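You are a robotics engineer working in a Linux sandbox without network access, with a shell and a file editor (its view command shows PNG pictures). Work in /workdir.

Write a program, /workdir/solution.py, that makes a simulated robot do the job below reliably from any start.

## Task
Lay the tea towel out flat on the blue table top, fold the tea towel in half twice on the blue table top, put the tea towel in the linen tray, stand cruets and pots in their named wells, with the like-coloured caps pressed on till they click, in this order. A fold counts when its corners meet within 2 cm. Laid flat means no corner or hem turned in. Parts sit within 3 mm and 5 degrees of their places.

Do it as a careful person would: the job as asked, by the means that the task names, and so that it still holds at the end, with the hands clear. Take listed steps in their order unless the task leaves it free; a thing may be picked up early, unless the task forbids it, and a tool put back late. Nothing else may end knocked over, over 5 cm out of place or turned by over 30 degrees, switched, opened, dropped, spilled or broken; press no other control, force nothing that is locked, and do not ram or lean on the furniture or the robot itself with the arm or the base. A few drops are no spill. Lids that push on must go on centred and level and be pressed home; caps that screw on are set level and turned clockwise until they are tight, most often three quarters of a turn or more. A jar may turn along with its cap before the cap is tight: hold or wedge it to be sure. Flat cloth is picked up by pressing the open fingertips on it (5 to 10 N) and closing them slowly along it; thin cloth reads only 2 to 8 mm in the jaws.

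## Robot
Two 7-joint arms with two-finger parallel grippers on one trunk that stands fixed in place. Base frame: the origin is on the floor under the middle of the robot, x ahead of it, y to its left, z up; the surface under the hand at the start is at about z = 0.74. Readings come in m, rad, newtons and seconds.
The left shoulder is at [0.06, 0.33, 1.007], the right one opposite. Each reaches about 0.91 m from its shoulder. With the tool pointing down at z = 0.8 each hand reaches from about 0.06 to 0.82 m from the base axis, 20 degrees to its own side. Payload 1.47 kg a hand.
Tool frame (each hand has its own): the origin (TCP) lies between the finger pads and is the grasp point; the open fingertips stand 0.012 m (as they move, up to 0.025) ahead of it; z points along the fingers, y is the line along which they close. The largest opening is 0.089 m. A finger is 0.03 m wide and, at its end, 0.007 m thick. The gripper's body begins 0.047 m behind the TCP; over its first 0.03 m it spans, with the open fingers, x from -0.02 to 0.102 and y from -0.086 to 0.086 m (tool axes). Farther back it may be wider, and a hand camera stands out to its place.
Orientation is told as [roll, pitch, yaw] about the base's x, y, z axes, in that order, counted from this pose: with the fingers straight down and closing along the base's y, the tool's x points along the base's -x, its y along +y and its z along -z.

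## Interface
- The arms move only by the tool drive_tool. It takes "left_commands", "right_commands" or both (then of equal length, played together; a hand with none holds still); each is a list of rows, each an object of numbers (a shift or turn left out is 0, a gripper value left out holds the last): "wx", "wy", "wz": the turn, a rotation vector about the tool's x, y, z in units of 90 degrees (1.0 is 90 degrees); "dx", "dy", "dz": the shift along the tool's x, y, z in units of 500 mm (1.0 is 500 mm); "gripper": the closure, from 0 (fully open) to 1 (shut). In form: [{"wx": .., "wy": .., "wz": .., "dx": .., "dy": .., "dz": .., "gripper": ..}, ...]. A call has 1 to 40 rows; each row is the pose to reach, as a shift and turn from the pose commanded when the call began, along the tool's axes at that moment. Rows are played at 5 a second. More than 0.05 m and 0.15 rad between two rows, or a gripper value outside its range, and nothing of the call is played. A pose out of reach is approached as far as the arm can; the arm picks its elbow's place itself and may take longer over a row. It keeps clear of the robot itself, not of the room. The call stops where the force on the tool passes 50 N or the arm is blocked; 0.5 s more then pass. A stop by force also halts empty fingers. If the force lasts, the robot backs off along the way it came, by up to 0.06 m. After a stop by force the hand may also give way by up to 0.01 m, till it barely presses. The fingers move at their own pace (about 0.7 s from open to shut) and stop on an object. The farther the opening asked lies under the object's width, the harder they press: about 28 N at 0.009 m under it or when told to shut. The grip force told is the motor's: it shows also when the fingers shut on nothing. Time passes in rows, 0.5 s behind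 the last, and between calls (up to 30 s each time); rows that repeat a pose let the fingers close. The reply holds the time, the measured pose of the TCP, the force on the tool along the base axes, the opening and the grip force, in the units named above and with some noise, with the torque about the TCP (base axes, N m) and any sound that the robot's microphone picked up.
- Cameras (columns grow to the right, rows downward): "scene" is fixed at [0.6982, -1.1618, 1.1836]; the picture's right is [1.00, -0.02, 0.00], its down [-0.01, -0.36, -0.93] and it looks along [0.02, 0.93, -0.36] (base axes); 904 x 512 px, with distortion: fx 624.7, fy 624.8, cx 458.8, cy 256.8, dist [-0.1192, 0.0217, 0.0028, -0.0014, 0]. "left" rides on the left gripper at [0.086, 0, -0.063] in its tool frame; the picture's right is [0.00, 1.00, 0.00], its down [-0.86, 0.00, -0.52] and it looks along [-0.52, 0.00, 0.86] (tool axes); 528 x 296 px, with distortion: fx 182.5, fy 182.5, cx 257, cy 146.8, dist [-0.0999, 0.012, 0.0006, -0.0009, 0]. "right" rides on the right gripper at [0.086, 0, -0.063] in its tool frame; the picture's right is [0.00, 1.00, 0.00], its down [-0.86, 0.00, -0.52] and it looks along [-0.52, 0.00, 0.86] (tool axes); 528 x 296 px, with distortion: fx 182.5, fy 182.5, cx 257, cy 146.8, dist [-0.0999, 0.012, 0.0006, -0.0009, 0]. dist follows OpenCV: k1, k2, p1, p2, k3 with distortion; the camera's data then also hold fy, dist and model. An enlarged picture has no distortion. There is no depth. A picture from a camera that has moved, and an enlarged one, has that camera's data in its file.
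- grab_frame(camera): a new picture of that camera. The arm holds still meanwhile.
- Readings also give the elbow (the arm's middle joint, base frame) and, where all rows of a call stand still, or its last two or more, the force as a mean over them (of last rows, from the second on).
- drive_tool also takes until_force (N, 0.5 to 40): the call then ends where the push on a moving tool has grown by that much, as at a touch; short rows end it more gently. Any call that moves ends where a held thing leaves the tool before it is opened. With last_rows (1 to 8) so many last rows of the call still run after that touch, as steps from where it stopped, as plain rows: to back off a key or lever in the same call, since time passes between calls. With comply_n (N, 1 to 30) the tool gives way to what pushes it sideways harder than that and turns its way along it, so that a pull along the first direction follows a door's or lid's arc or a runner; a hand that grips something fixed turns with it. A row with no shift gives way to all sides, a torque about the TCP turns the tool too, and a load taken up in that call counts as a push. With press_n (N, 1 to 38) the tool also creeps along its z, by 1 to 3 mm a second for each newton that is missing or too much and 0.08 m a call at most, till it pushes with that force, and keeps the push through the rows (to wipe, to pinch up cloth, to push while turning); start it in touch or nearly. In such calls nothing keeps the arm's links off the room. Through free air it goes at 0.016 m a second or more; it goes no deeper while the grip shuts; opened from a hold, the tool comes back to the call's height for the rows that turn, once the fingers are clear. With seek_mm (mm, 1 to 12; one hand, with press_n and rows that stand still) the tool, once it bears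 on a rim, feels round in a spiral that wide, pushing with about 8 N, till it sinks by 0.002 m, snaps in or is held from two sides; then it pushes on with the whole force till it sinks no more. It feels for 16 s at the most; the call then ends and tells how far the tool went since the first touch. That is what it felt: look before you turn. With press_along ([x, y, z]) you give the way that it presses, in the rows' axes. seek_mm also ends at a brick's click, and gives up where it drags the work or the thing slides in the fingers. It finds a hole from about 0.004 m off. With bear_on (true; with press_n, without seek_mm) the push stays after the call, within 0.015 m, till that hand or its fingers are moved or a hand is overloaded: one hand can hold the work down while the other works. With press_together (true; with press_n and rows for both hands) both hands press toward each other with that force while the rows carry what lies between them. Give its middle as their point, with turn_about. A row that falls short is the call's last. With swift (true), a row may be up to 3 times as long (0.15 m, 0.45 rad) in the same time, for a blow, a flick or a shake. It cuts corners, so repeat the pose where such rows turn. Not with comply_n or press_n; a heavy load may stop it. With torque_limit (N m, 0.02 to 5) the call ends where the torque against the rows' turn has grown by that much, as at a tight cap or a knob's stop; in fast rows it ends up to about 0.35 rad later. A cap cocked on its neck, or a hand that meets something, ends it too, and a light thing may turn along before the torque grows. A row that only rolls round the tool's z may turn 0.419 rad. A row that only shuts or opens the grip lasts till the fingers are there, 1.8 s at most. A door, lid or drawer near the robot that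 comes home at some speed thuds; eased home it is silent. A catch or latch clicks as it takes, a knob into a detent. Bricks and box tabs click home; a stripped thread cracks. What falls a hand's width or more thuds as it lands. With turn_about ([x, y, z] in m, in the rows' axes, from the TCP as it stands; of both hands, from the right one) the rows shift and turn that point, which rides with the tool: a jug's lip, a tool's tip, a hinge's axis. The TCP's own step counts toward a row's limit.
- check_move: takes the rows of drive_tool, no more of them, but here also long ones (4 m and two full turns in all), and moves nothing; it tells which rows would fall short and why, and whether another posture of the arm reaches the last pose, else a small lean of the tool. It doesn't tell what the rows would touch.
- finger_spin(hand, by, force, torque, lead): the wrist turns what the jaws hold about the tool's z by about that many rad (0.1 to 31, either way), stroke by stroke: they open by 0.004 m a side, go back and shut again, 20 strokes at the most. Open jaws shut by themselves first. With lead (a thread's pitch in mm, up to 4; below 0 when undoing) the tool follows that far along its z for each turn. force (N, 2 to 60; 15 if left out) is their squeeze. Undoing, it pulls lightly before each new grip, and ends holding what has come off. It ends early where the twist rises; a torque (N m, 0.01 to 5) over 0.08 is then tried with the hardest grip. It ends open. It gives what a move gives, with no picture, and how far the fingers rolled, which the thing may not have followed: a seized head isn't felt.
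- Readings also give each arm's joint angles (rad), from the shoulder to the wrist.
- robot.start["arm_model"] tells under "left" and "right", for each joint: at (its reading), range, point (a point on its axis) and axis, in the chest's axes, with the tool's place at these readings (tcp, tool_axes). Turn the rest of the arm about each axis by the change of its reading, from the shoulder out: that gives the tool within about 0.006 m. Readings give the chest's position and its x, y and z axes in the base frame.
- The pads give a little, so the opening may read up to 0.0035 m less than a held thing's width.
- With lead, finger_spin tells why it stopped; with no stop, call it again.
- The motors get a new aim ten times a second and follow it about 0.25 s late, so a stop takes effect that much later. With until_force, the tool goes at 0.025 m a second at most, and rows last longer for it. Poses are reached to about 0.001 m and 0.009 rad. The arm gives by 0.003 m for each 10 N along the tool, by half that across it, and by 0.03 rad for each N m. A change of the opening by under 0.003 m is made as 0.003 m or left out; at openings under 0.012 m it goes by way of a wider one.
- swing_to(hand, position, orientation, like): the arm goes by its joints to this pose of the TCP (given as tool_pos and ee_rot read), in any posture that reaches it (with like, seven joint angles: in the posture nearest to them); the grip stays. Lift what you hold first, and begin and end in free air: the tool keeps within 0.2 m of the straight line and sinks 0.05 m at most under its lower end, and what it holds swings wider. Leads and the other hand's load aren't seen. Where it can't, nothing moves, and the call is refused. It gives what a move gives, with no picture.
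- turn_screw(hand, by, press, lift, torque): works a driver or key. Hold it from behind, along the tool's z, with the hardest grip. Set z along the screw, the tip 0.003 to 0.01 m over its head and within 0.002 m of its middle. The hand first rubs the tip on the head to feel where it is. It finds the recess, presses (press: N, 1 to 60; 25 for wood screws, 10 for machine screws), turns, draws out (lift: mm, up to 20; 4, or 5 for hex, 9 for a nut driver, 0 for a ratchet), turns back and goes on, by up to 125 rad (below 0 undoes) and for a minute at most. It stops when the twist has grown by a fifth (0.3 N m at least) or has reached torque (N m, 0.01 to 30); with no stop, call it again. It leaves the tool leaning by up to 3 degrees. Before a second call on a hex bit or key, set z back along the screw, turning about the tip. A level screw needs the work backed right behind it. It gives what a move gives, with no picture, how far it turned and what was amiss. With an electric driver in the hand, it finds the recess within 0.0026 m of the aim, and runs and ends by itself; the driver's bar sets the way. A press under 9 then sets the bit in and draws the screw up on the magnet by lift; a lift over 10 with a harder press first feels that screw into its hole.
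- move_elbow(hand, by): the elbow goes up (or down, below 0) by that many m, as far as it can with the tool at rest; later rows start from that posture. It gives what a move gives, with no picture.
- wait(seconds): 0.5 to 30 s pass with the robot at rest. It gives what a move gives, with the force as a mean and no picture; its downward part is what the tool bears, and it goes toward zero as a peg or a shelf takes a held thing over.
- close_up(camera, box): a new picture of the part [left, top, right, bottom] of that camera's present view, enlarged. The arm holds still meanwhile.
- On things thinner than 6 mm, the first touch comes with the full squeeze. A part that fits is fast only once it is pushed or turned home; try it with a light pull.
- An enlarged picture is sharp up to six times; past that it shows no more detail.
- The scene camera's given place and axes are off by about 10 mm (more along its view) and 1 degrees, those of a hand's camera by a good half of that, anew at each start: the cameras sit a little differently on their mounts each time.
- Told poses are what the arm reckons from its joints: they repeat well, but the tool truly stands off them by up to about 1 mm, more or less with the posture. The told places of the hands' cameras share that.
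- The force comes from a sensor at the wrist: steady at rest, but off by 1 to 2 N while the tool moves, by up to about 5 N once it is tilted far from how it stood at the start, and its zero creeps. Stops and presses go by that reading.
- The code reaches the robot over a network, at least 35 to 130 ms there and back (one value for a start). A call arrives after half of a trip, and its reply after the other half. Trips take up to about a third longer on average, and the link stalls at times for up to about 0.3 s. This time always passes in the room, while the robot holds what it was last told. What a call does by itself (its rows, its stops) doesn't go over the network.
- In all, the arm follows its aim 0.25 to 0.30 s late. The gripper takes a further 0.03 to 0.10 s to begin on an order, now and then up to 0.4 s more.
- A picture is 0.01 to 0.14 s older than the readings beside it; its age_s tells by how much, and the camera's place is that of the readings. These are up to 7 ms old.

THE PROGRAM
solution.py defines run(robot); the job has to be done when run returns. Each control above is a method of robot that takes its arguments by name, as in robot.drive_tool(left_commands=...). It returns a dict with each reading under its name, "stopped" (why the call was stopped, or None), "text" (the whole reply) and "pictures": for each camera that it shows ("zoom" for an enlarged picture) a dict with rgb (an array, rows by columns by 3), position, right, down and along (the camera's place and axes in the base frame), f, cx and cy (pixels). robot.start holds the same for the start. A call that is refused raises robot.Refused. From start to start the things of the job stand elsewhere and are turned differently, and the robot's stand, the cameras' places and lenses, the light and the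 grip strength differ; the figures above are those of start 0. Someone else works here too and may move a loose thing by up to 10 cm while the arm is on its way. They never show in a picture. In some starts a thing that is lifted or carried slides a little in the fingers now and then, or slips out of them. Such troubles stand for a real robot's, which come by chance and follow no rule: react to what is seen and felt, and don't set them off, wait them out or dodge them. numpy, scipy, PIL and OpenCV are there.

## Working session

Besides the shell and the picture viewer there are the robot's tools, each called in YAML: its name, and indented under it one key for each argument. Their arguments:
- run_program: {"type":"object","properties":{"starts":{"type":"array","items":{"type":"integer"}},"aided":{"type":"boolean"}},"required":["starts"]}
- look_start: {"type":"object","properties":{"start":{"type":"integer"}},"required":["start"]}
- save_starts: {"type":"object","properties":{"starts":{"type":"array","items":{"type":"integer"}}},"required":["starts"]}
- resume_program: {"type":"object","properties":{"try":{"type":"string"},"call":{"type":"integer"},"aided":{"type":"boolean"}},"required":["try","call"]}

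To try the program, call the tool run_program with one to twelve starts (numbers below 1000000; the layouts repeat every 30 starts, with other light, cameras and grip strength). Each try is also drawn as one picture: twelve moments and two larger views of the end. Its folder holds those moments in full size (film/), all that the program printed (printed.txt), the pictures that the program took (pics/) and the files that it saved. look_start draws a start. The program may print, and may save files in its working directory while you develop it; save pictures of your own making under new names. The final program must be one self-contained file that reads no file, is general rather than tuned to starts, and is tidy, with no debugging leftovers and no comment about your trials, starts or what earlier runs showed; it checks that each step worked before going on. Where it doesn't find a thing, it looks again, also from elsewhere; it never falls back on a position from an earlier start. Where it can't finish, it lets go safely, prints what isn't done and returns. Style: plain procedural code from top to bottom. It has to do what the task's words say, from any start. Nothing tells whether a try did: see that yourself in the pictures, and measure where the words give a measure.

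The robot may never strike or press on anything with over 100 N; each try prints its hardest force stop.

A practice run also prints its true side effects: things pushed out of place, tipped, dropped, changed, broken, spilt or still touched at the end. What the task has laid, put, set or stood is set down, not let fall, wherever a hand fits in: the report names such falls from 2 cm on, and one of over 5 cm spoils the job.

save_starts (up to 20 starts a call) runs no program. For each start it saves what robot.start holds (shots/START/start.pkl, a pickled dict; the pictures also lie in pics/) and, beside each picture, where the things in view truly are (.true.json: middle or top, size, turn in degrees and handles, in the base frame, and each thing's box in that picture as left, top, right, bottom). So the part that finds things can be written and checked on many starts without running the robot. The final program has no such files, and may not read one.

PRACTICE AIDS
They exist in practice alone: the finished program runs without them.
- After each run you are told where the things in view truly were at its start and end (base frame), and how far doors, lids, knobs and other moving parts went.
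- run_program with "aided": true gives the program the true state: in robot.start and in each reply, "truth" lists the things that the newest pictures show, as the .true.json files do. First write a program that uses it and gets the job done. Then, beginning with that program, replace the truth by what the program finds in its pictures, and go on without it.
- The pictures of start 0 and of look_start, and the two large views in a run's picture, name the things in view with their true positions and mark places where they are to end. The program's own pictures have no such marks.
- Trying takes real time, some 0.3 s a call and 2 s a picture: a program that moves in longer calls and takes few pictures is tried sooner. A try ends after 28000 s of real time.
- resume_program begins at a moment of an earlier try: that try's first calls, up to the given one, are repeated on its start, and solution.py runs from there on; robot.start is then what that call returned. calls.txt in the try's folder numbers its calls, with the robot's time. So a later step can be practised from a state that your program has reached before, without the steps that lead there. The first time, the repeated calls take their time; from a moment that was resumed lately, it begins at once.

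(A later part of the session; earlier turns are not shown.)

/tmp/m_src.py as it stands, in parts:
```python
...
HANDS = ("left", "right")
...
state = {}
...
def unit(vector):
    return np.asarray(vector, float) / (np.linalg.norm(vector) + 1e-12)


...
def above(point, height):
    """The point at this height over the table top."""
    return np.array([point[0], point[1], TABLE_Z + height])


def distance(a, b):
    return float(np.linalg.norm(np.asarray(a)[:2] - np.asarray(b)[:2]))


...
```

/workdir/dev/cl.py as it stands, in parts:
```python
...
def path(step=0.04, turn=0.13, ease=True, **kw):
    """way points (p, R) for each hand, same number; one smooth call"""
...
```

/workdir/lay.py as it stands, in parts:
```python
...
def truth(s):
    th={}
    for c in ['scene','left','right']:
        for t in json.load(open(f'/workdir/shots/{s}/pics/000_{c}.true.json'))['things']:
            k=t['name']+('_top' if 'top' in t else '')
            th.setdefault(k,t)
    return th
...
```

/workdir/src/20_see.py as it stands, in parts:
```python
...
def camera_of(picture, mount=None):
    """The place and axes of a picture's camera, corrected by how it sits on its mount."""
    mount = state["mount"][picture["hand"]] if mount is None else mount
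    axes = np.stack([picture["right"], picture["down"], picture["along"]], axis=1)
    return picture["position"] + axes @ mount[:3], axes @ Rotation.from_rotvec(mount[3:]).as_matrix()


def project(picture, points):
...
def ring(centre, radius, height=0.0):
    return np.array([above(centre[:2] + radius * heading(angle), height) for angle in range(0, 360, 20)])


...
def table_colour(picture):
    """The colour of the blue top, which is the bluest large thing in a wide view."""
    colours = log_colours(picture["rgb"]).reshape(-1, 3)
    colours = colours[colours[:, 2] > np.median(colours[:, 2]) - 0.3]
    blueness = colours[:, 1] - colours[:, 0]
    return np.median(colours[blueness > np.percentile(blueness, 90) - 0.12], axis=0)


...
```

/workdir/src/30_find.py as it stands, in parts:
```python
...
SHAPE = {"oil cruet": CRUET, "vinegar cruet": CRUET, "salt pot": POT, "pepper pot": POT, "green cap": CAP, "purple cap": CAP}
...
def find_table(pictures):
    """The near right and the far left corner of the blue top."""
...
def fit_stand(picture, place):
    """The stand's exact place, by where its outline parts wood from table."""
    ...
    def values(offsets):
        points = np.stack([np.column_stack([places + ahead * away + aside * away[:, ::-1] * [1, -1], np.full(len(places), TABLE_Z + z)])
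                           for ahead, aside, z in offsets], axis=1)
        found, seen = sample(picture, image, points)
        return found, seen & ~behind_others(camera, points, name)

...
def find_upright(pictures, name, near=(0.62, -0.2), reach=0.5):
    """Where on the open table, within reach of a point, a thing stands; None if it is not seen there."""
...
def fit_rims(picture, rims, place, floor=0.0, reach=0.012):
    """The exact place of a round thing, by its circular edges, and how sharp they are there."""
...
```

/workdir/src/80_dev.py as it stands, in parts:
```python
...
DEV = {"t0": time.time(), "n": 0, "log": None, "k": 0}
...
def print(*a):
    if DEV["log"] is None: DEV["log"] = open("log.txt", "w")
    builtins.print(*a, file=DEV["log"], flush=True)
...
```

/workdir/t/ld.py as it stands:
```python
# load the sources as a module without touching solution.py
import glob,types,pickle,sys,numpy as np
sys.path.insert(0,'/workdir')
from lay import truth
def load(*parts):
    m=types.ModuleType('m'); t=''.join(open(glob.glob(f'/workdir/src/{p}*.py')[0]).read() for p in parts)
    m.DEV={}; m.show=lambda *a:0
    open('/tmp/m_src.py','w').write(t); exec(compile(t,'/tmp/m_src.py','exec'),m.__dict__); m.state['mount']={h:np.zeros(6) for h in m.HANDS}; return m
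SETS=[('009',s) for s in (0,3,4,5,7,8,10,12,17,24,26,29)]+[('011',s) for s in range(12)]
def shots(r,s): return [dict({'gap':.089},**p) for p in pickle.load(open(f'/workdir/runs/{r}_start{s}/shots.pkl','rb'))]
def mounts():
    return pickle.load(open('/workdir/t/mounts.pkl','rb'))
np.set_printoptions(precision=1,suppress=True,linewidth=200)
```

View /workdir/start0/pics/000_scene.png

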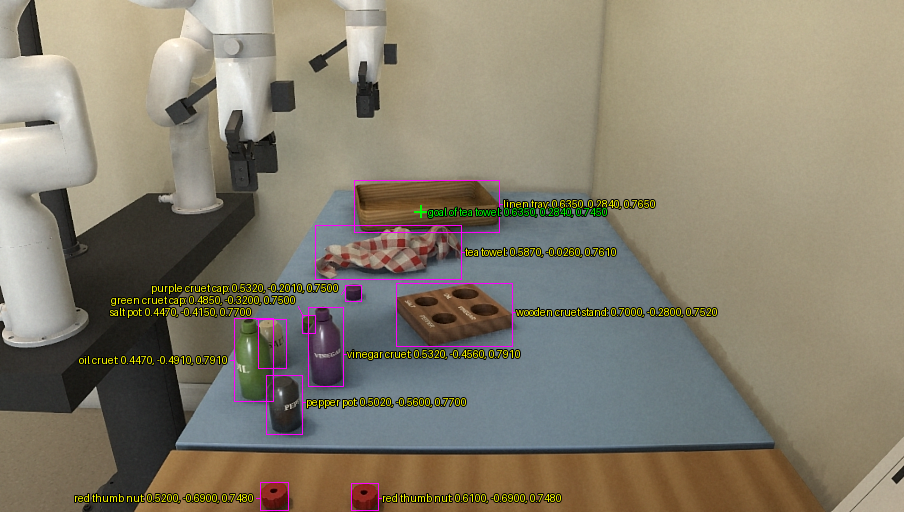

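```bash
cd /workdir && cat src/91_data.py; cat t/find1.py; cat om.py; cat lg.py; cat lay.py; ls runs | tr '\n' ' '; python3 - <<'E'
from lay import truth
import json
for k,v in truth(0).items(): print(k,json.dumps(v)[:420])
E
```

```text
SURVEY = ((0, 0.55, 0.62), (-75, 0.45, 0.60), (0, 0.32, 0.56), (75, 0.42, 0.60))
def run(robot):
    state.update(robot=Spy(robot), reading=robot.start, mount={hand: np.zeros(6) for hand in HANDS})
    unfold_arms()
    shots = []
    try:
        for k, (azimuth, height, x) in enumerate(SURVEY):
            travel({hand: [view_pose(hand, (x, y), height, azimuth)] for hand, y in (("left", 0.18), ("right", -0.33))})
            shots += [dict(snapshot(hand), tag="cal%d" % k) for hand in HANDS]
        state["lens"] = {p["hand"]: p for p in shots}
        th = {t["name"]: t for t in robot.start["truth"]}
        c = np.array(th["wooden cruet stand"]["centre"])
        travel({"left": [rest_pose("left")], "right": [view_pose("right", c, 0.24)]})
        shots.append(dict(enlargement("right", ring(c, 0.11, 0.024)), tag="stand"))
        c = np.array(th["tea towel"]["centre"])
        travel({"right": [view_pose("right", c, 0.38)]})
        shots.append(dict(enlargement("right", ring(c, 0.2)), tag="heap"))
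        shots.append(dict(snapshot("right"), tag="heapwide"))
        c = np.array(th["tea towel"]["own_corners"][2])
        travel({"right": [view_pose("right", c, 0.25)]})
        shots.append(dict(enlargement("right", ring(c, 0.1)), tag="corner"))
    except (Trouble, robot.Refused) as trouble:
        print("TROUBLE", trouble)
    pickle.dump(shots, open("shots.pkl", "wb"))
import sys; sys.path.insert(0,'/workdir/t')
from ld import *
import time
m=load(10,20,30); S=m.state
for r,s in SETS:
    sh=shots(r,s); th=truth(s); t0=time.time()
    P=[p for p in sh if p['tag'] in('cal0','cal2')]
    S['blue']={p['hand']:m.table_colour(p) for p in P if p['tag']=='cal0'}
    PL,P=[[p for p in P if p['hand']==h] for h in m.HANDS]; S['things']={}; S['table']=m.find_table(P)
    o='%s %2d'%(r,s)
    for k,name,f in (('tray','linen tray_top',lambda:m.find_tray(PL)),('stand','wooden cruet stand',lambda:m.find_stand(P))):
        S[k]=f(); t=th[name]; c=np.array(t.get('top',t.get('centre'))[:2])
        o+=' %s %s s%.0f'%(k,'NONE' if S[k] is None else '%.0f/%.0f'%(m.distance(S[k][0],c)*1000,m.wrap(S[k][1]-t['yaw'],90)),m.DEV['score']*100)
        if S[k] is None: S[k]=(c,t['yaw'])
    for name in m.SHAPE:
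        c=np.array(th[name.replace(' cap',' cruet cap')]['centre'][:2]); f=m.find_upright(P,name); S['things'][name]=c if f is None else f
        o+=' | %s %s s%.0f'%(name[:3],'NONE' if f is None else '%.0f'%(m.distance(f,c)*1000),m.DEV['score']*100)
    # fine fits
    p=[q for q in sh if 'stand' in q['tag']][0]; t=th['wooden cruet stand']; pl=m.find_stand([p])
    if pl is None: o+=' ZNONE'
    else:
        try:
            pl,w=m.read_labels(p,pl); pl,sc=m.fit_stand(p,pl); o+=' Z %.1f/%.1f s%.2f %s'%(m.distance(pl[0],t['centre'])*1000,m.wrap(pl[1]-t['yaw']),sc,'ok' if w['oil cruet'][0]<0 and w['salt pot'][0]<0 else 'SWAP')
        except m.Trouble as e: o+=' '+str(e)
    print(o,'%.0fs'%(time.time()-t0))
import sys,cv2,numpy as np,glob
# om.py cols size run-dirs/files : square montage of outline pictures
cols=int(sys.argv[1]); w=int(sys.argv[2]); ims=[]
fs=[f for a in sys.argv[3:] for f in (sorted(glob.glob(a+'/o*.png')) if not a.endswith('.png') else [a])]
for f in fs:
    im=cv2.imread(f); nz=np.argwhere(im.sum(2)>0); (a,b),(c,d)=nz.min(0),nz.max(0)+1; im=im[a:c,b:d]
    s=w/max(im.shape[:2]); im=cv2.resize(im,None,fx=s,fy=s,interpolation=cv2.INTER_AREA)[:w,:w]
    im=np.clip(im.astype(float)*min(2,200/np.percentile(im,97)),0,255).astype(np.uint8)
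    o=np.zeros((w,w,3),np.uint8); o[:im.shape[0],:im.shape[1]]=im
    cv2.putText(o,f.split('start')[-1][:-4],(3,12),0,0.45,(0,255,255),1); ims.append(o)
while len(ims)%cols: ims.append(np.zeros_like(ims[0]))
cv2.imwrite('/workdir/v.png',np.vstack([np.hstack(ims[i:i+cols]) for i in range(0,len(ims),cols)]))
import sys,re,glob
# lg.py regex run-glob [width]
w=int(sys.argv[3]) if len(sys.argv)>3 else 150
for d in sorted(glob.glob('runs/'+sys.argv[2])):
    print('#',d[5:])
    for l in open(d+'/log.txt'):
        if re.search(sys.argv[1],l):
            l=re.sub(r'STOP stopped in row \d+ \((\w)\w+ hand\): the force on the tool changed.*?( C\[|$)',r'TOUCH\1\2',l.rstrip()); l=re.sub(r'<\w+','',l)
            print(' ',l[:w])
import json,pickle,numpy as np,cv2
def truth(s):
    th={}
    for c in ['scene','left','right']:
        for t in json.load(open(f'/workdir/shots/{s}/pics/000_{c}.true.json'))['things']:
            k=t['name']+('_top' if 'top' in t else '')
            th.setdefault(k,t)
    return th
if __name__=='__main__':
  ims=[]
  for s in range(30):
    th=truth(s)
    S=280
    im=np.full((270,380,3),255,np.uint8)
    P=lambda x,y:(int(190-y*S),int(270-(x-0.2)*S))
    def rect(c,sz,yaw,col):
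        a=np.radians(yaw);u=np.array([np.cos(a),np.sin(a)]);v=np.array([-u[1],u[0]])
        pts=[np.array(c[:2])+u*i*sz[0]/2+v*j*sz[1]/2 for i,j in[(1,1),(1,-1),(-1,-1),(-1,1)]]
        cv2.polylines(im,[np.array([P(*p) for p in pts])],True,col,1)
    for k,t in th.items():
        if k.endswith('_top'): rect(t['top'],t['size'],t['yaw'],(200,100,0))
        elif k=='tea towel':
            cv2.polylines(im,[np.array([P(*p[:2]) for p in t['corners']])],True,(0,0,255),1)
            for i,p in enumerate(t['own_corners']): cv2.putText(im,str(i),P(*p[:2]),0,0.4,(0,0,0),1)
        elif 'stand' in k: rect(t['centre'],t['size'],t['yaw'],(0,60,120))
        elif 'cruet' in k or 'pot' in k: cv2.circle(im,P(*t['centre'][:2]),int(t['size'][0]/2*S),(0,120,0),-1 if 'cap' not in k else 1)
    for y in(.33,-.33): cv2.circle(im,P(0.06,y),int(0.8*S),(200,200,200),1)
    cv2.putText(im,str(s),(3,15),0,0.6,(0,0,0),2)
    ims.append(im)
  cv2.imwrite('lay.png',np.vstack([np.hstack(ims[i*5:i*5+5]) for i in range(6)]))
002_start1 004_start0 005_start0 005_start1 005_start2 005_start3 005_start4 005_start5 006_start0 006_start9 007_start1 007_start15 007_start25 008_start1 009_start0 009_start10 009_start12 009_start17 009_start24 009_start26 009_start29 009_start3 009_start4 009_start5 009_start7 009_start8 010_start11 010_start2 010_start25 010_start27 010_start4 010_start7 011_start0 011_start1 011_start10 011_start11 011_start2 011_start3 011_start4 011_start5 011_start6 011_start7 011_start8 011_start9 012_start0 012_start1 012_start11 012_start17 012_start25 012_start27 012_start4 012_start7 012_start9 013_start1 013_start11 013_start17 013_start25 013_start27 013_start4 013_start7 013_start9 014_start7 015_start7 016_start1 016_start11 016_start14 016_start2 016_start21 016_start4 016_start6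 016_start7 017_start1 017_start11 017_start14 017_start2 017_start21 017_start4 tea towel {"name": "tea towel", "centre": [0.587, -0.026, 0.761], "corners": [[0.446, 0.006, 0.748], [0.467, -0.121, 0.747], [0.717, -0.022, 0.742], [0.718, 0.033, 0.746]], "top_z": 0.813, "own_corners": [[0.717, -0.022, 0.742], [0.633, 0.023, 0.741], [0.48, -0.128, 0.743], [0.536, -0.037, 0.765]], "lies_open": 0.2, "box": [315, 225, 461, 279]}
blue table top_top {"name": "blue table top", "top": [0.73, -0.05, 0.74], "size": [1.09, 0.69], "yaw": 90.0}
linen tray_top {"name": "linen tray", "top": [0.635, 0.284, 0.745], "size": [0.31, 0.23], "yaw": -169.0}
wooden cruet stand {"name": "wooden cruet stand", "centre": [0.7, -0.28, 0.752], "size": [0.132, 0.14, 0.024], "yaw": -64.0, "tilt": 0, "foot_top_z": [0.74, 0.764], "box": [396, 283, 512, 346]}
oil cruet {"name": "oil cruet", "centre": [0.447, -0.491, 0.791], "size": [0.042, 0.042, 0.102], "yaw": -36.0, "tilt": 0, "foot_top_z": [0.74, 0.842], "box": [234, 318, 273, 401]}
vinegar cruet {"name": "vinegar cruet", "centre": [0.532, -0.456, 0.791], "size": [0.042, 0.042, 0.102], "yaw": 26.0, "tilt": 0, "foot_top_z": [0.74, 0.842], "box": [308, 307, 343, 386]}
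salt pot {"name": "salt pot", "centre": [0.447, -0.415, 0.77], "size": [0.036, 0.036, 0.06], "yaw": 53.0, "tilt": 0, "foot_top_z": [0.74, 0.8], "box": [258, 319, 286, 368]}
pepper pot {"name": "pepper pot", "centre": [0.502, -0.56, 0.77], "size": [0.036, 0.036, 0.06], "yaw": 71.0, "tilt": 0, "foot_top_z": [0.74, 0.8], "box": [266, 375, 302, 434]}
green cruet cap {"name": "green cruet cap", "centre": [0.485, -0.32, 0.75], "size": [0.027, 0.027, 0.02], "yaw": 74.0, "tilt": 0, "foot_top_z": [0.74, 0.76], "box": [302, 315, 315, 333]}
purple cruet cap {"name": "purple cruet cap", "centre": [0.532, -0.201, 0.75], "size": [0.027, 0.027, 0.02], "yaw": -57.0, "tilt": 0, "foot_top_z": [0.74, 0.76], "box": [345, 285, 361, 301]}
linen tray {"name": "linen tray", "centre": [0.635, 0.284, 0.765], "size": [0.32, 0.24, 0.05], "yaw": -169.0, "tilt": 0, "foot_top_z": [0.74, 0.79], "box": [354, 180, 499, 232]}
red thumb nut {"name": "red thumb nut", "centre": [0.52, -0.69, 0.748], "size": [0.026, 0.026, 0.016], "yaw": 90.0, "tilt": 0, "foot_top_z": [0.74, 0.756], "box": [260, 482, 288, 510]}
```

View /workdir/lay.png

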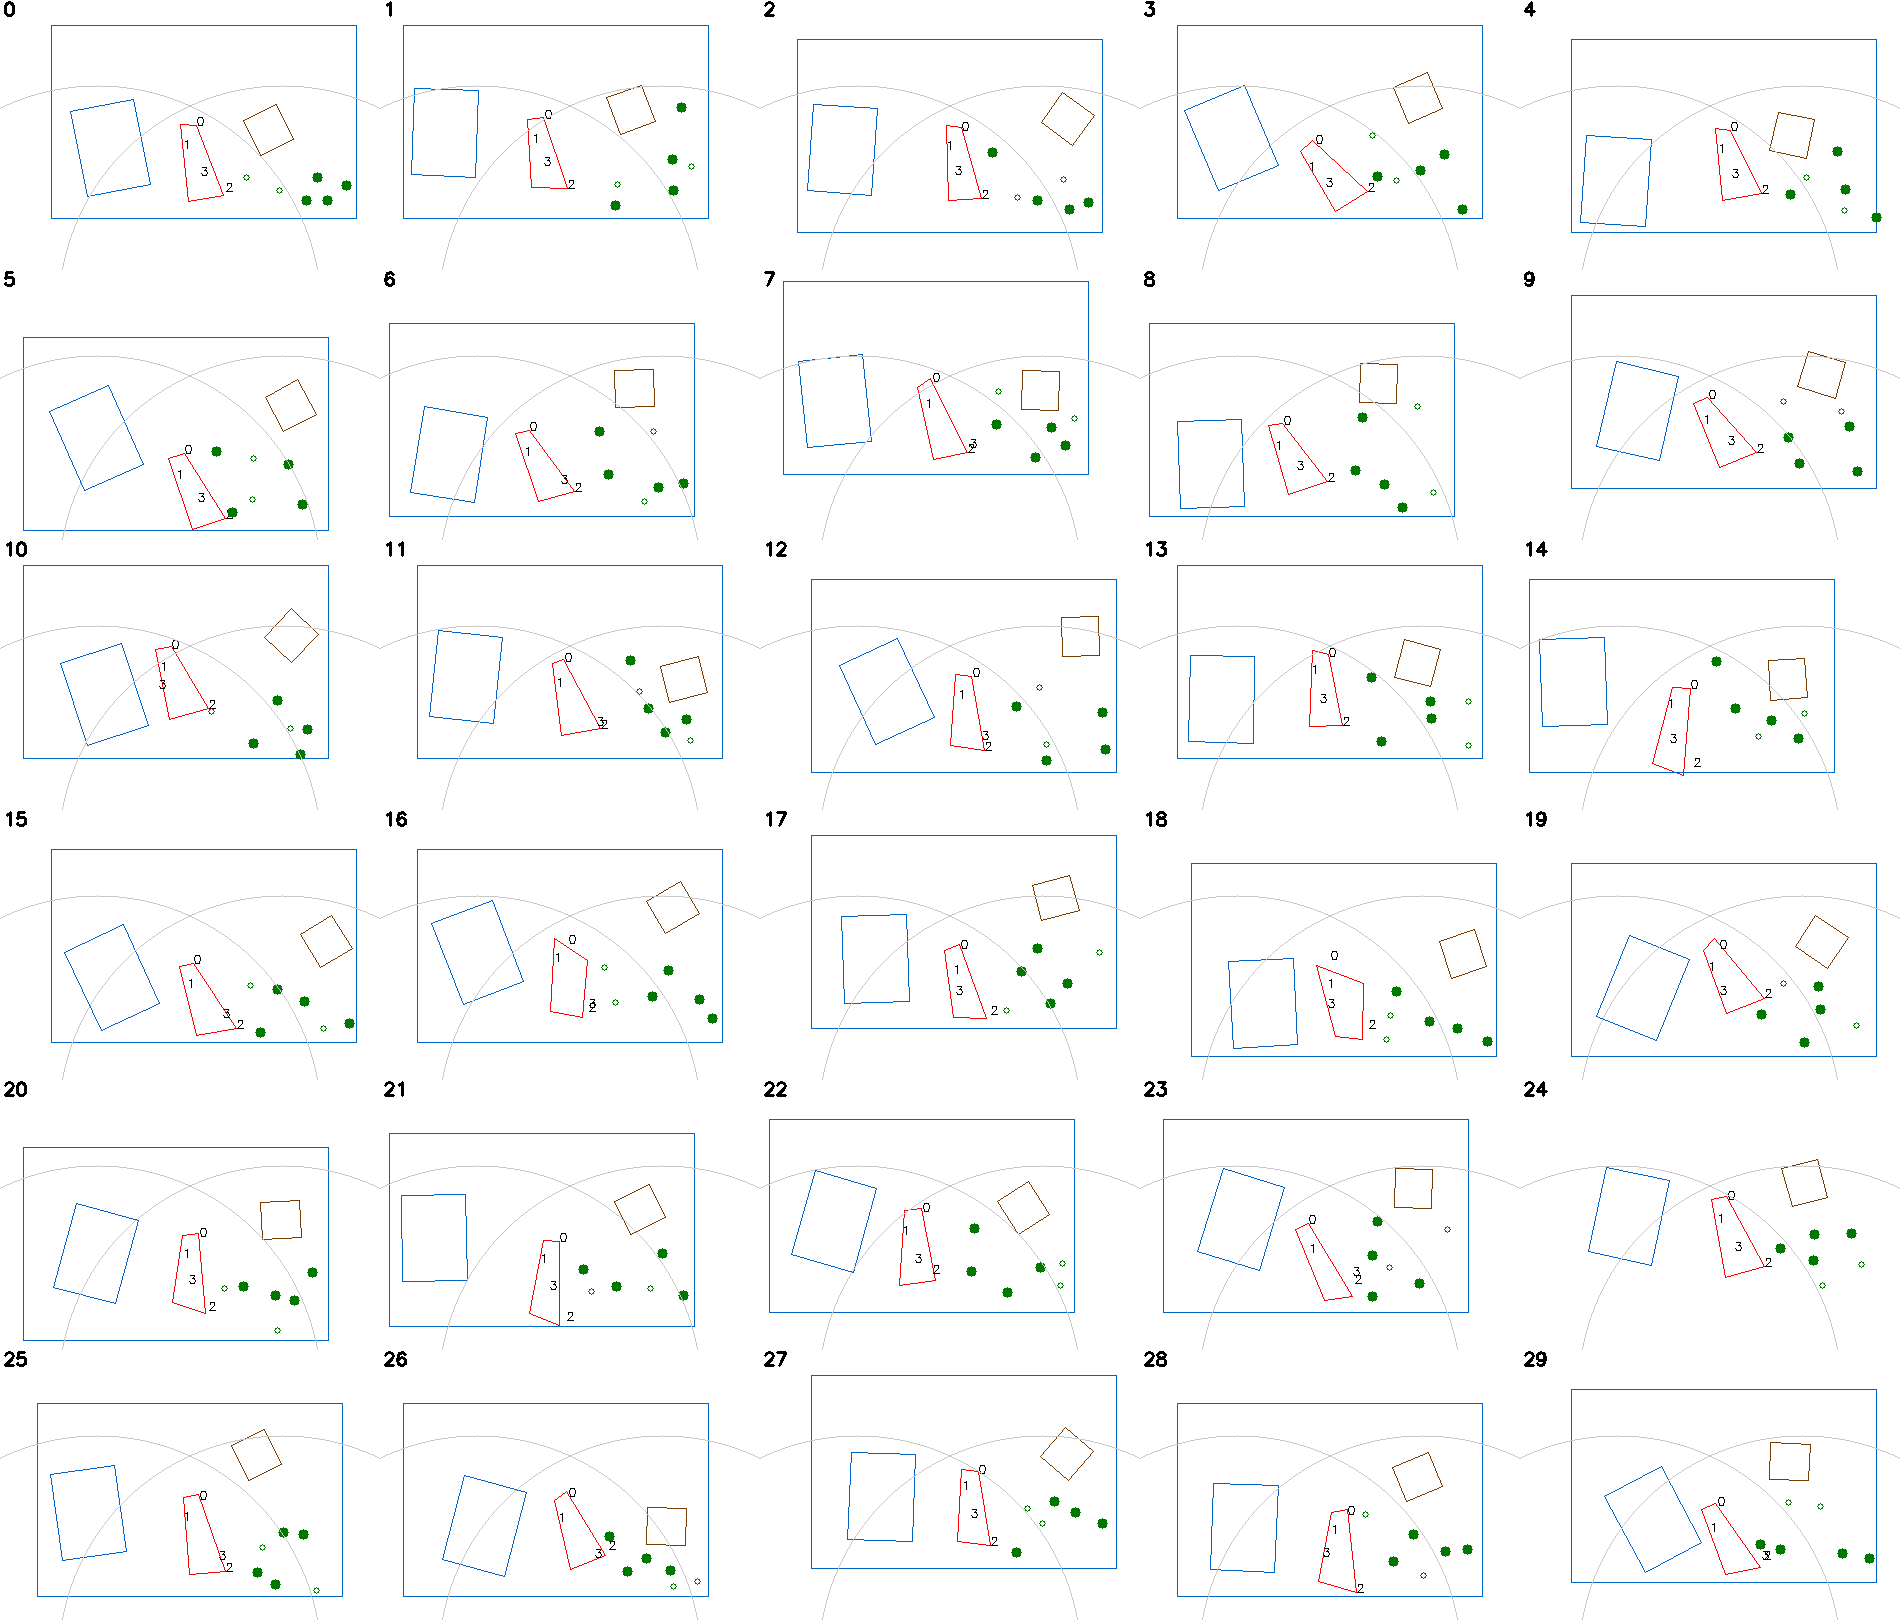

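```bash
cd /workdir && python3 - <<'E'
import sys; sys.path.insert(0,'t')
from ld import *
import cv2
for r,s in (('009',0),('011',4)):
    print(r,s,[(p['tag'],p['hand'],p['rgb'].shape) for p in shots(r,s)])
ims=[]
for s in (0,3,4,5):
    for p in shots('009',s):
        if not p['tag'].startswith('cal'):
            im=p['rgb'][...,::-1]; k=300/im.shape[0]; im=cv2.resize(im,None,fx=k,fy=k,interpolation=cv2.INTER_AREA)[:300,:400]
            o=np.zeros((300,400,3),np.uint8); o[:im.shape[0],:im.shape[1]]=im; cv2.putText(o,p['tag'],(3,12),0,0.5,(0,255,255)); ims.append(o)
ims=ims[:12]
cv2.imwrite('v.png',np.vstack([np.hstack(ims[i:i+4]) for i in range(0,len(ims)-3,4)]))
E
```

```text
009 0 [('cal0', 'left', (296, 528, 3)), ('cal0', 'right', (296, 528, 3)), ('cal1', 'left', (296, 528, 3)), ('cal1', 'right', (296, 528, 3)), ('cal2', 'left', (296, 528, 3)), ('cal2', 'right', (296, 528, 3)), ('cal3', 'left', (296, 528, 3)), ('cal3', 'right', (296, 528, 3)), ('oil cruet', 'right', (296, 528, 3)), ('vinegar cruet', 'right', (296, 528, 3)), ('salt pot', 'right', (296, 528, 3)), ('pepper pot', 'right', (296, 528, 3)), ('green cruet cap', 'right', (296, 528, 3)), ('purple cruet cap', 'right', (296, 528, 3)), ('wooden cruet stand', 'right', (296, 528, 3)), ('open', 'right', (296, 528, 3)), ('shut', 'right', (296, 528, 3))]
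011 4 [('cal0', 'left', (296, 528, 3)), ('cal0', 'right', (296, 528, 3)), ('cal1', 'left', (296, 528, 3)), ('cal1', 'right', (296, 528, 3)), ('cal2', 'left', (296, 528, 3)), ('cal2', 'right', (296, 528, 3)), ('cal3', 'left', (296, 528, 3)), ('cal3', 'right', (296, 528, 3)), ('stand', 'right', (296, 528, 3)), ('heap', 'right', (296, 528, 3)), ('heapwide', 'right', (296, 528, 3)), ('corner', 'right', (296, 528, 3))]
```

View /workdir/v.png

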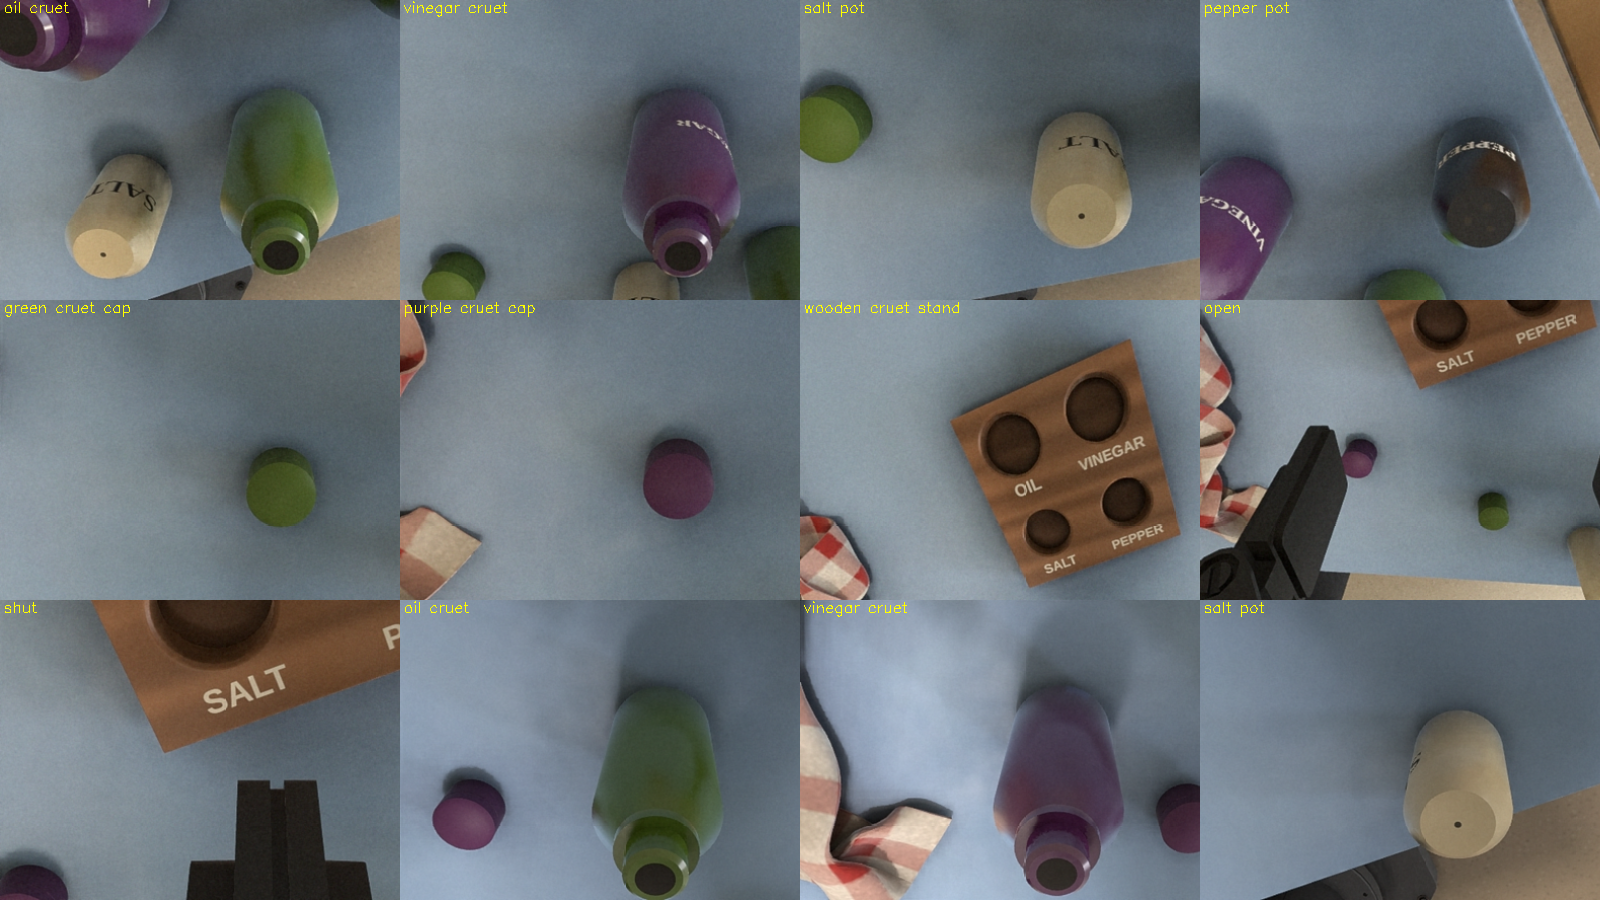

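```bash
cd /workdir && head -12 runs/011_start0/log.txt | cut -c1-120; echo; cut -c1-150 runs/017_start2/log.txt | awk 'NR%3==0' | head -30
```

```text
1 unfold_arms<_run_code t4/6 R[420,-360,1120] F[0,0,0] g88.7/0
2 unfold_arms<_run_code t8/11 L[420,360,1120] F[0,0,0] g88.7/0
3 _run_code t10/15 L[558,179,1203] F[0,0,0] g88.7/0 R[559,-329,1203] F[0,0,0] g88.7/0
6 _run_code t13/22 L[584,240,1104] F[0,0,0] g88.7/0 R[583,-270,1104] F[0,0,0] g88.7/0
9 _run_code t16/29 L[498,181,973] F[0,0,0] g88.7/0 R[497,-330,973] F[0,0,0] g88.7/0
12 _run_code t20/35 L[584,120,1073] F[0,0,1] g88.7/0 R[585,-390,1074] F[0,0,0] g88.7/0
15 _run_code t23/41 L[421,361,1122] F[0,0,0] g88.7/0 R[637,-286,893] F[0,0,1] g88.7/0
17 _run_code t26/46 R[533,-56,1034] F[0,0,0] g88.7/0
20 _run_code t28/51 R[423,-155,903] F[0,0,0] g88.7/0

2 unfold_arms<_run_code t9/12 L[419,360,1120] F[0,0,0] g88.7/0 C[[338,-102,1],[271,-49,1],[95,-174,1],[181,-76,56]] o0.19
7 take_heap<take_opposite_corners t15/37 R[571,-36,783] F[0,0,1] g40.5/1 C[[338,-102,1],[271,-49,1],[89,-177,1],[183,-78,38]] o0.20
10 look<find_lowest_corner t28/175 L[617,68,1182] F[0,-3,2] g88.7/0 C[[154,-108,520],[226,-101,560],[189,-87,650],[123,-172,651]] o0.11
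15 look<find_lowest_corner t34/257 L[430,91,1076] F[0,-2,2] g88.7/0 C[[150,-135,286],[202,-136,321],[185,-102,414],[88,-177,448]] o0.11
LOW [0.018 0.004 0.006] true [-0.008  0.014 -0.494]
23 set_gap<take_lowest_corner t48/371 L[530,-72,1049] F[0,-3,2] g2.0/28 C[[170,-133,286],[201,-137,320],[185,-102,414],[88,-177,447]] o0.11
span 0.32810975058096087
28 take_lowest_corner<take_opposite_corners t61/519 L[500,101,1531] F[0,-2,0] g2.0/28 R[451,-281,1175] F[0,0,0] g88.7/0 C[[146,59,781],[148,-53,591],[
33 look<find_lowest_corner t68/572 R[584,-92,1076] F[0,0,-1] g88.7/0 C[[146,58,781],[150,-54,591],[131,-62,293],[135,68,375]] o0.08
LOW [-0.011  0.006 -0.001] true [-0.031 -0.092 -0.487]
41 set_gap<take_lowest_corner t79/642 R[478,4,1048] F[1,-1,0] g2.0/28 C[[146,59,781],[145,-53,591],[118,-74,297],[138,73,376]] o0.07
span 0.5684752013568911
46 set_gap<let_go t94/759 R[660,-60,805] F[0,0,0] g50.0/0 C[[300,292,134],[181,144,1],[382,-66,21],[170,-105,2]] o0.34
tip [0.548 0.207] [ 0.981 -0.193]
52 squeeze<pinch t111/873 R[575,196,769] F[0,0,2] g3.2/2 C[[300,292,134],[204,142,1],[380,-50,20],[171,-106,2]] o0.33
55 pull_taut<lay_away t118/932 L[455,167,1286] F[0,-5,0] g2.0/28 R[454,-49,1285] F[0,4,1] g2.4/28 STOP stopped in row 1 (left hand): the force on the 
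TROUBLE -32 is not a number from 0 to 904
```

```bash
cd /workdir && cat >> src/30_find.py <<'E'
def sightings(picture):
    """The direction, in the camera's axes, to the top of each known thing that the picture shows."""
    origin, axes = camera_of(picture)
    for name, place in state["things"].items():
        rough = find_upright([picture], name, place, 0.03) if distance(origin, place) < 0.45 else None
        if rough is not None:
            top = above(fit_rims(picture, SHAPE[name]["rims"], rough, reach=0.005)[0], SHAPE[name]["height"])
            yield name, picture, unit((top - origin) @ axes)


def calibrate(pictures):
    """Work out how the cameras sit on their mounts, so that all pictures agree on where the things stand."""
    seen, names = [sighting for picture in pictures for sighting in sightings(picture)], list(state["things"])
    start = np.concatenate([np.zeros(12)] + [state["things"][name] for name in names])

    def unpack(values):
        return dict(zip(HANDS, values[:12].reshape(2, 6))), dict(zip(names, values[12:].reshape(-1, 2)))

    def misses(values):
        mounts, places = unpack(values)
        found = [(values - start) / (([0.01] * 3 + [0.02] * 3) * 2 + [0.05] * 2 * len(names))]
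        for name, picture, direction in seen:
            origin, axes = camera_of(picture, mounts[picture["hand"]])
            found.append((unit((above(places[name], SHAPE[name]["height"]) - origin) @ axes) - direction) / 0.0015)
        return np.concatenate(found)

    rough = least_squares(misses, start, loss="soft_l1", x_scale=0.01).x
    fit = least_squares(misses, rough, loss="cauchy", x_scale=0.01)
    DEV["fit"] = (len(seen), np.median(np.abs(fit.fun[len(start):])) * 1.5)  #dev
    state["mount"], state["things"] = unpack(fit.x)


E
cat > t/cal4.py <<'E'
import sys; sys.path.insert(0,'/workdir/t')
from ld import *
import time
m=load(10,20,30); S=m.state
for r,s in SETS[:12]:
    sh=shots(r,s); th=truth(s); S['mount']={h:np.zeros(6) for h in m.HANDS}
    P=[p for p in sh if p['tag'] in('cal0','cal2')]
    S['blue']={p['hand']:m.table_colour(p) for p in P if p['tag']=='cal0'}
    PL,P=[[p for p in P if p['hand']==h] for h in m.HANDS]; S['things']={}; S['table']=m.find_table(P)
    o='%s %2d'%(r,s)
    for k,name in (('tray','linen tray_top'),('stand','wooden cruet stand')):
        t=th[name]; S[k]=(np.array(t.get('top',t.get('centre'))[:2]),t['yaw'])
    T={name:np.array(th[name.replace(' cap',' cruet cap')]['centre'][:2]) for name in m.SHAPE}
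    for name in m.SHAPE: S['things'][name]=m.find_upright(P,name)
    t0=time.time()
    m.calibrate([p for p in sh if p['tag'].startswith('cal') and p['hand']=='right'])
    o+=' %.1fs n%d r%.1f'%(time.time()-t0,*m.DEV['fit'])+str(S['mount']['right']*1000)+' pl '+str(np.array([m.distance(S['things'][n],T[n])*1000 for n in T]))
    e=[]
    for p in sh:
        if p['tag'].replace(' cruet cap',' cap') in T:
            n=p['tag'].replace(' cruet cap',' cap'); f,sc=m.fit_rims(p,m.SHAPE[n]['rims'],S['things'][n],reach=0.008); e.append(m.distance(f,T[n])*1000)
    p=[q for q in sh if 'stand' in q['tag']][0]; t=th['wooden cruet stand']; pl,sc=m.fit_stand(p,S['stand'])
    print(o,'zoom',np.array(e),'st %.1f'%(m.distance(pl[0],t['centre'])*1000))
E
python3 t/cal4.py
```

```text
009  0 1.8s n21 r0.4[-4.2 -0.2 -6.6  7.   4.  -9. ] pl [3.9 2.2 4.1 3.7 3.8 4.3] zoom [1.7 1.5 1.  0.8 1.6 2.2] st 0.5
009  3 1.0s n20 r0.5[ 4.3 -2.8  1.5 -4.3 -0.2 -1.8] pl [ 0.7  4.9 10.4  1.   2.5  1.4] zoom [ 3.6  3.3 16.4  2.5  0.8  1. ] st 1.4
009  4 1.1s n21 r0.6[ -7.5  -0.5 -15.1  -2.1  15.1 -31.8] pl [2.5 6.1 2.6 2.2 5.3 1.7] zoom [2.8 2.9 2.  1.5 1.5 1.4] st 2.2
009  5 1.0s n21 r0.4[  2.9  -1.4  -1.9 -17.6  12.5  -5.5] pl [4.1 8.3 1.8 2.2 1.2 3.4] zoom [0.5 0.9 0.3 1.1 1.  0.5] st 0.9
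009  7 1.0s n21 r0.4[  4.9   3.4   3.3  -7.9   7.6 -10.2] pl [0.9 0.6 0.5 1.  2.  0.6] zoom [2.  1.4 1.6 1.7 1.4 1.1] st 2.2
009  8 1.3s n21 r0.9[-3.2 -1.1 -9.6 -7.  13.3  2.5] pl [0.6 4.2 3.4 2.8 0.9 5.2] zoom [4.  3.9 3.2 3.1 1.3 1.2] st 1.8
009 10 1.1s n23 r0.6[ -4.7   7.5 -10.5   4.6  -4.1  17.2] pl [4.4 1.3 4.8 6.4 5.7 5.7] zoom [4.6 4.7 4.5 2.9 2.  2.5] st 1.8
009 12 1.1s n20 r0.6[  2.6   1.3  -5.1 -10.7  -4.9   8.4] pl [3.8 1.1 3.5 2.1 0.9 2.2] zoom [0.3 0.4 0.5 1.1 0.9 1.7] st 1.2
009 17 1.1s n23 r0.3[-3.2  2.2  0.4 -3.8 -0.4 -7.2] pl [0.3 1.8 0.1 1.3 6.8 2.7] zoom [1.1 1.1 0.8 0.6 0.6 0.8] st 1.4
009 24 1.1s n22 r0.5[ -3.3   3.5  -2.3 -16.8   3.   -0.2] pl [0.5 0.7 0.9 3.7 2.4 7.1] zoom [0.8 0.4 0.6 1.2 1.1 0.2] st 0.7
009 26 1.0s n19 r0.6[ -5.7  -1.1   4.6  -2.5  19.6 -35.2] pl [10.7  7.1  9.3 10.4 12.9 13.7] zoom [1.9 1.6 2.2 1.4 4.1 5.1] st 1.6
009 29 1.1s n20 r0.6[ 4.9  4.8 -4.9 -5.6 -4.9 -4.2] pl [1.5 2.6 4.5 5.3 3.4 2.4] zoom [2.6 2.  2.8 1.4 1.6 1.6] st 2.1
```

```bash
cd /workdir && cat > t/cal5.py <<'E'
import sys; sys.path.insert(0,'/workdir/t')
from ld import *
from scipy.optimize import least_squares
import cv2
m=load(10,20,30); S=m.state; ims=[]
for r,s in SETS[:12]:
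    sh=shots(r,s); th=truth(s); S['mount']={h:np.zeros(6) for h in m.HANDS}
    S['blue']={p['hand']:m.table_colour(p) for p in sh if p['tag']=='cal0'}
    S['things']={}; S['table']=m.find_table([p for p in sh if p['tag'] in('cal0','cal2') and p['hand']=='right'])
    for k,name in (('tray','linen tray_top'),('stand','wooden cruet stand')):
        t=th[name]; S[k]=(np.array(t.get('top',t.get('centre'))[:2]),t['yaw'])
    T={name:np.array(th[name.replace(' cap',' cruet cap')]['centre'][:2]) for name in m.SHAPE}; S['things']=T
    E=[];sc=[];dr=[]
    for p in sh:
        n=p['tag'].replace(' cruet cap',' cap')
        if n in T:
            g=m.find_upright([p],n,T[n],0.03)
            if g is None: g=T[n]; print('none',n,m.DEV['score'])
            f,c=m.fit_rims(p,m.SHAPE[n]['rims'],g,reach=0.006); E.append((f-T[n])@np.stack([p['right'][:2],[p['right'][1],-p['right'][0]]],1)*1000); sc.append(c); dr.append(m.distance(f,g)*1000)
            im=p['rgb'][...,::-1].copy()
            for h,rr in m.SHAPE[n]['rims']:
                for u in m.project(p,m.ring(f,rr,h)): cv2.circle(im,(int(round(u[0])),int(round(u[1]))),1,(0,255,255),-1)
            u=m.project(p,m.above(f,m.SHAPE[n]['height']*.8)); ims.append(cv2.getRectSubPix(im,(130,160),tuple(map(float,u))))
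    print(s,np.array(E).T.round(1).tolist(),np.round(np.array(sc)*100),np.array(dr))
cv2.imwrite('v.png',np.vstack([np.hstack(ims[i:i+12]) for i in range(0,72,12)]))
E
python3 t/cal5.py
```

```text
none pepper pot 0.5386114756266276
0 [[3.5, 4.2, 4.2, 3.2, 4.7, 4.9], [-0.7, 0.1, 1.4, 1.2, 1.5, 1.0]] [65. 59. 42. 52. 67. 65.] [7.2 3.1 1.3 3.4 4.6 4.1]
none pepper pot 0.4402567545572917
3 [[-3.9, -4.5, -3.6, -4.2, -3.7, -3.9], [6.6, 8.2, 6.1, 4.7, 2.3, 2.8]] [59. 51. 35. 54. 71. 64.] [2.3 6.5 5.3 6.3 4.9 4.9]
4 [[5.0, 4.8, 4.7, 3.9, 5.7, 4.4], [1.9, 1.5, 3.4, 1.9, 2.9, 3.1]] [57. 59. 40. 48. 59. 57.] [6.  2.2 4.  4.8 5.  5. ]
5 [[-4.4, -4.0, -4.9, -4.0, -5.3, -4.9], [-1.8, -1.8, -2.3, -2.3, -3.5, -2.8]] [68. 64. 48. 69. 78. 75.] [4.3 3.3 4.  3.9 4.4 4.6]
7 [[-6.1, -5.9, -5.5, -7.0, -5.8, -6.5], [-3.3, -3.8, -4.3, -4.2, -4.7, -7.1]] [68. 71. 49. 69. 79. 72.] [3.3 4.3 6.  4.3 5.5 4.5]
8 [[0.9, 0.6, 0.4, 0.7, -0.1, 0.5], [2.9, 2.9, 3.5, 2.5, 2.0, 1.7]] [65. 59. 45. 59. 79. 72.] [4.1 2.  6.1 7.3 4.8 5. ]
10 [[3.2, 4.0, 4.4, 5.0, 3.8, 2.8], [-4.4, -4.0, -2.0, -4.3, -4.2, -4.5]] [54. 52. 40. 49. 66. 65.] [6.4 4.6 5.5 4.2 5.1 5.1]
none pepper pot 0.4982855161031087
12 [[-1.4, -1.5, -1.4, -0.8, -0.9, -0.4], [-3.9, -4.0, -3.6, -3.9, -3.9, -4.4]] [61. 59. 43. 53. 71. 66.] [3.5 1.6 6.  3.9 4.7 4.5]
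none pepper pot 0.39833513895670575
17 [[3.2, 3.8, 4.1, 4.0, 4.0, 4.1], [-2.3, -4.3, -2.9, -3.3, -3.7, -3.9]] [61. 60. 44. 51. 71. 67.] [2.  2.2 5.5 5.2 4.6 4.4]
24 [[3.2, 3.0, 3.2, 3.7, 3.1, 2.7], [-6.9, -7.5, -7.1, -7.7, -8.3, -7.7]] [68. 65. 50. 58. 75. 72.] [4.8 5.6 5.4 5.3 4.4 5. ]
26 [[3.2, 4.0, 3.9, 2.9, 2.8, 3.0], [3.3, 2.5, 3.4, -2.1, 0.8, 0.5]] [61. 57. 44. 39. 76. 74.] [2.3 3.9 5.8 6.4 4.5 4.8]
none pepper pot 0.5610848744710286
29 [[-3.7, -4.5, -2.4, -3.1, -1.9, -2.3], [-4.6, -5.1, -3.6, -5.6, -5.3, -4.8]] [61. 62. 45. 50. 68. 65.] [4.4 5.9 4.9 6.4 4.8 4.5]
```

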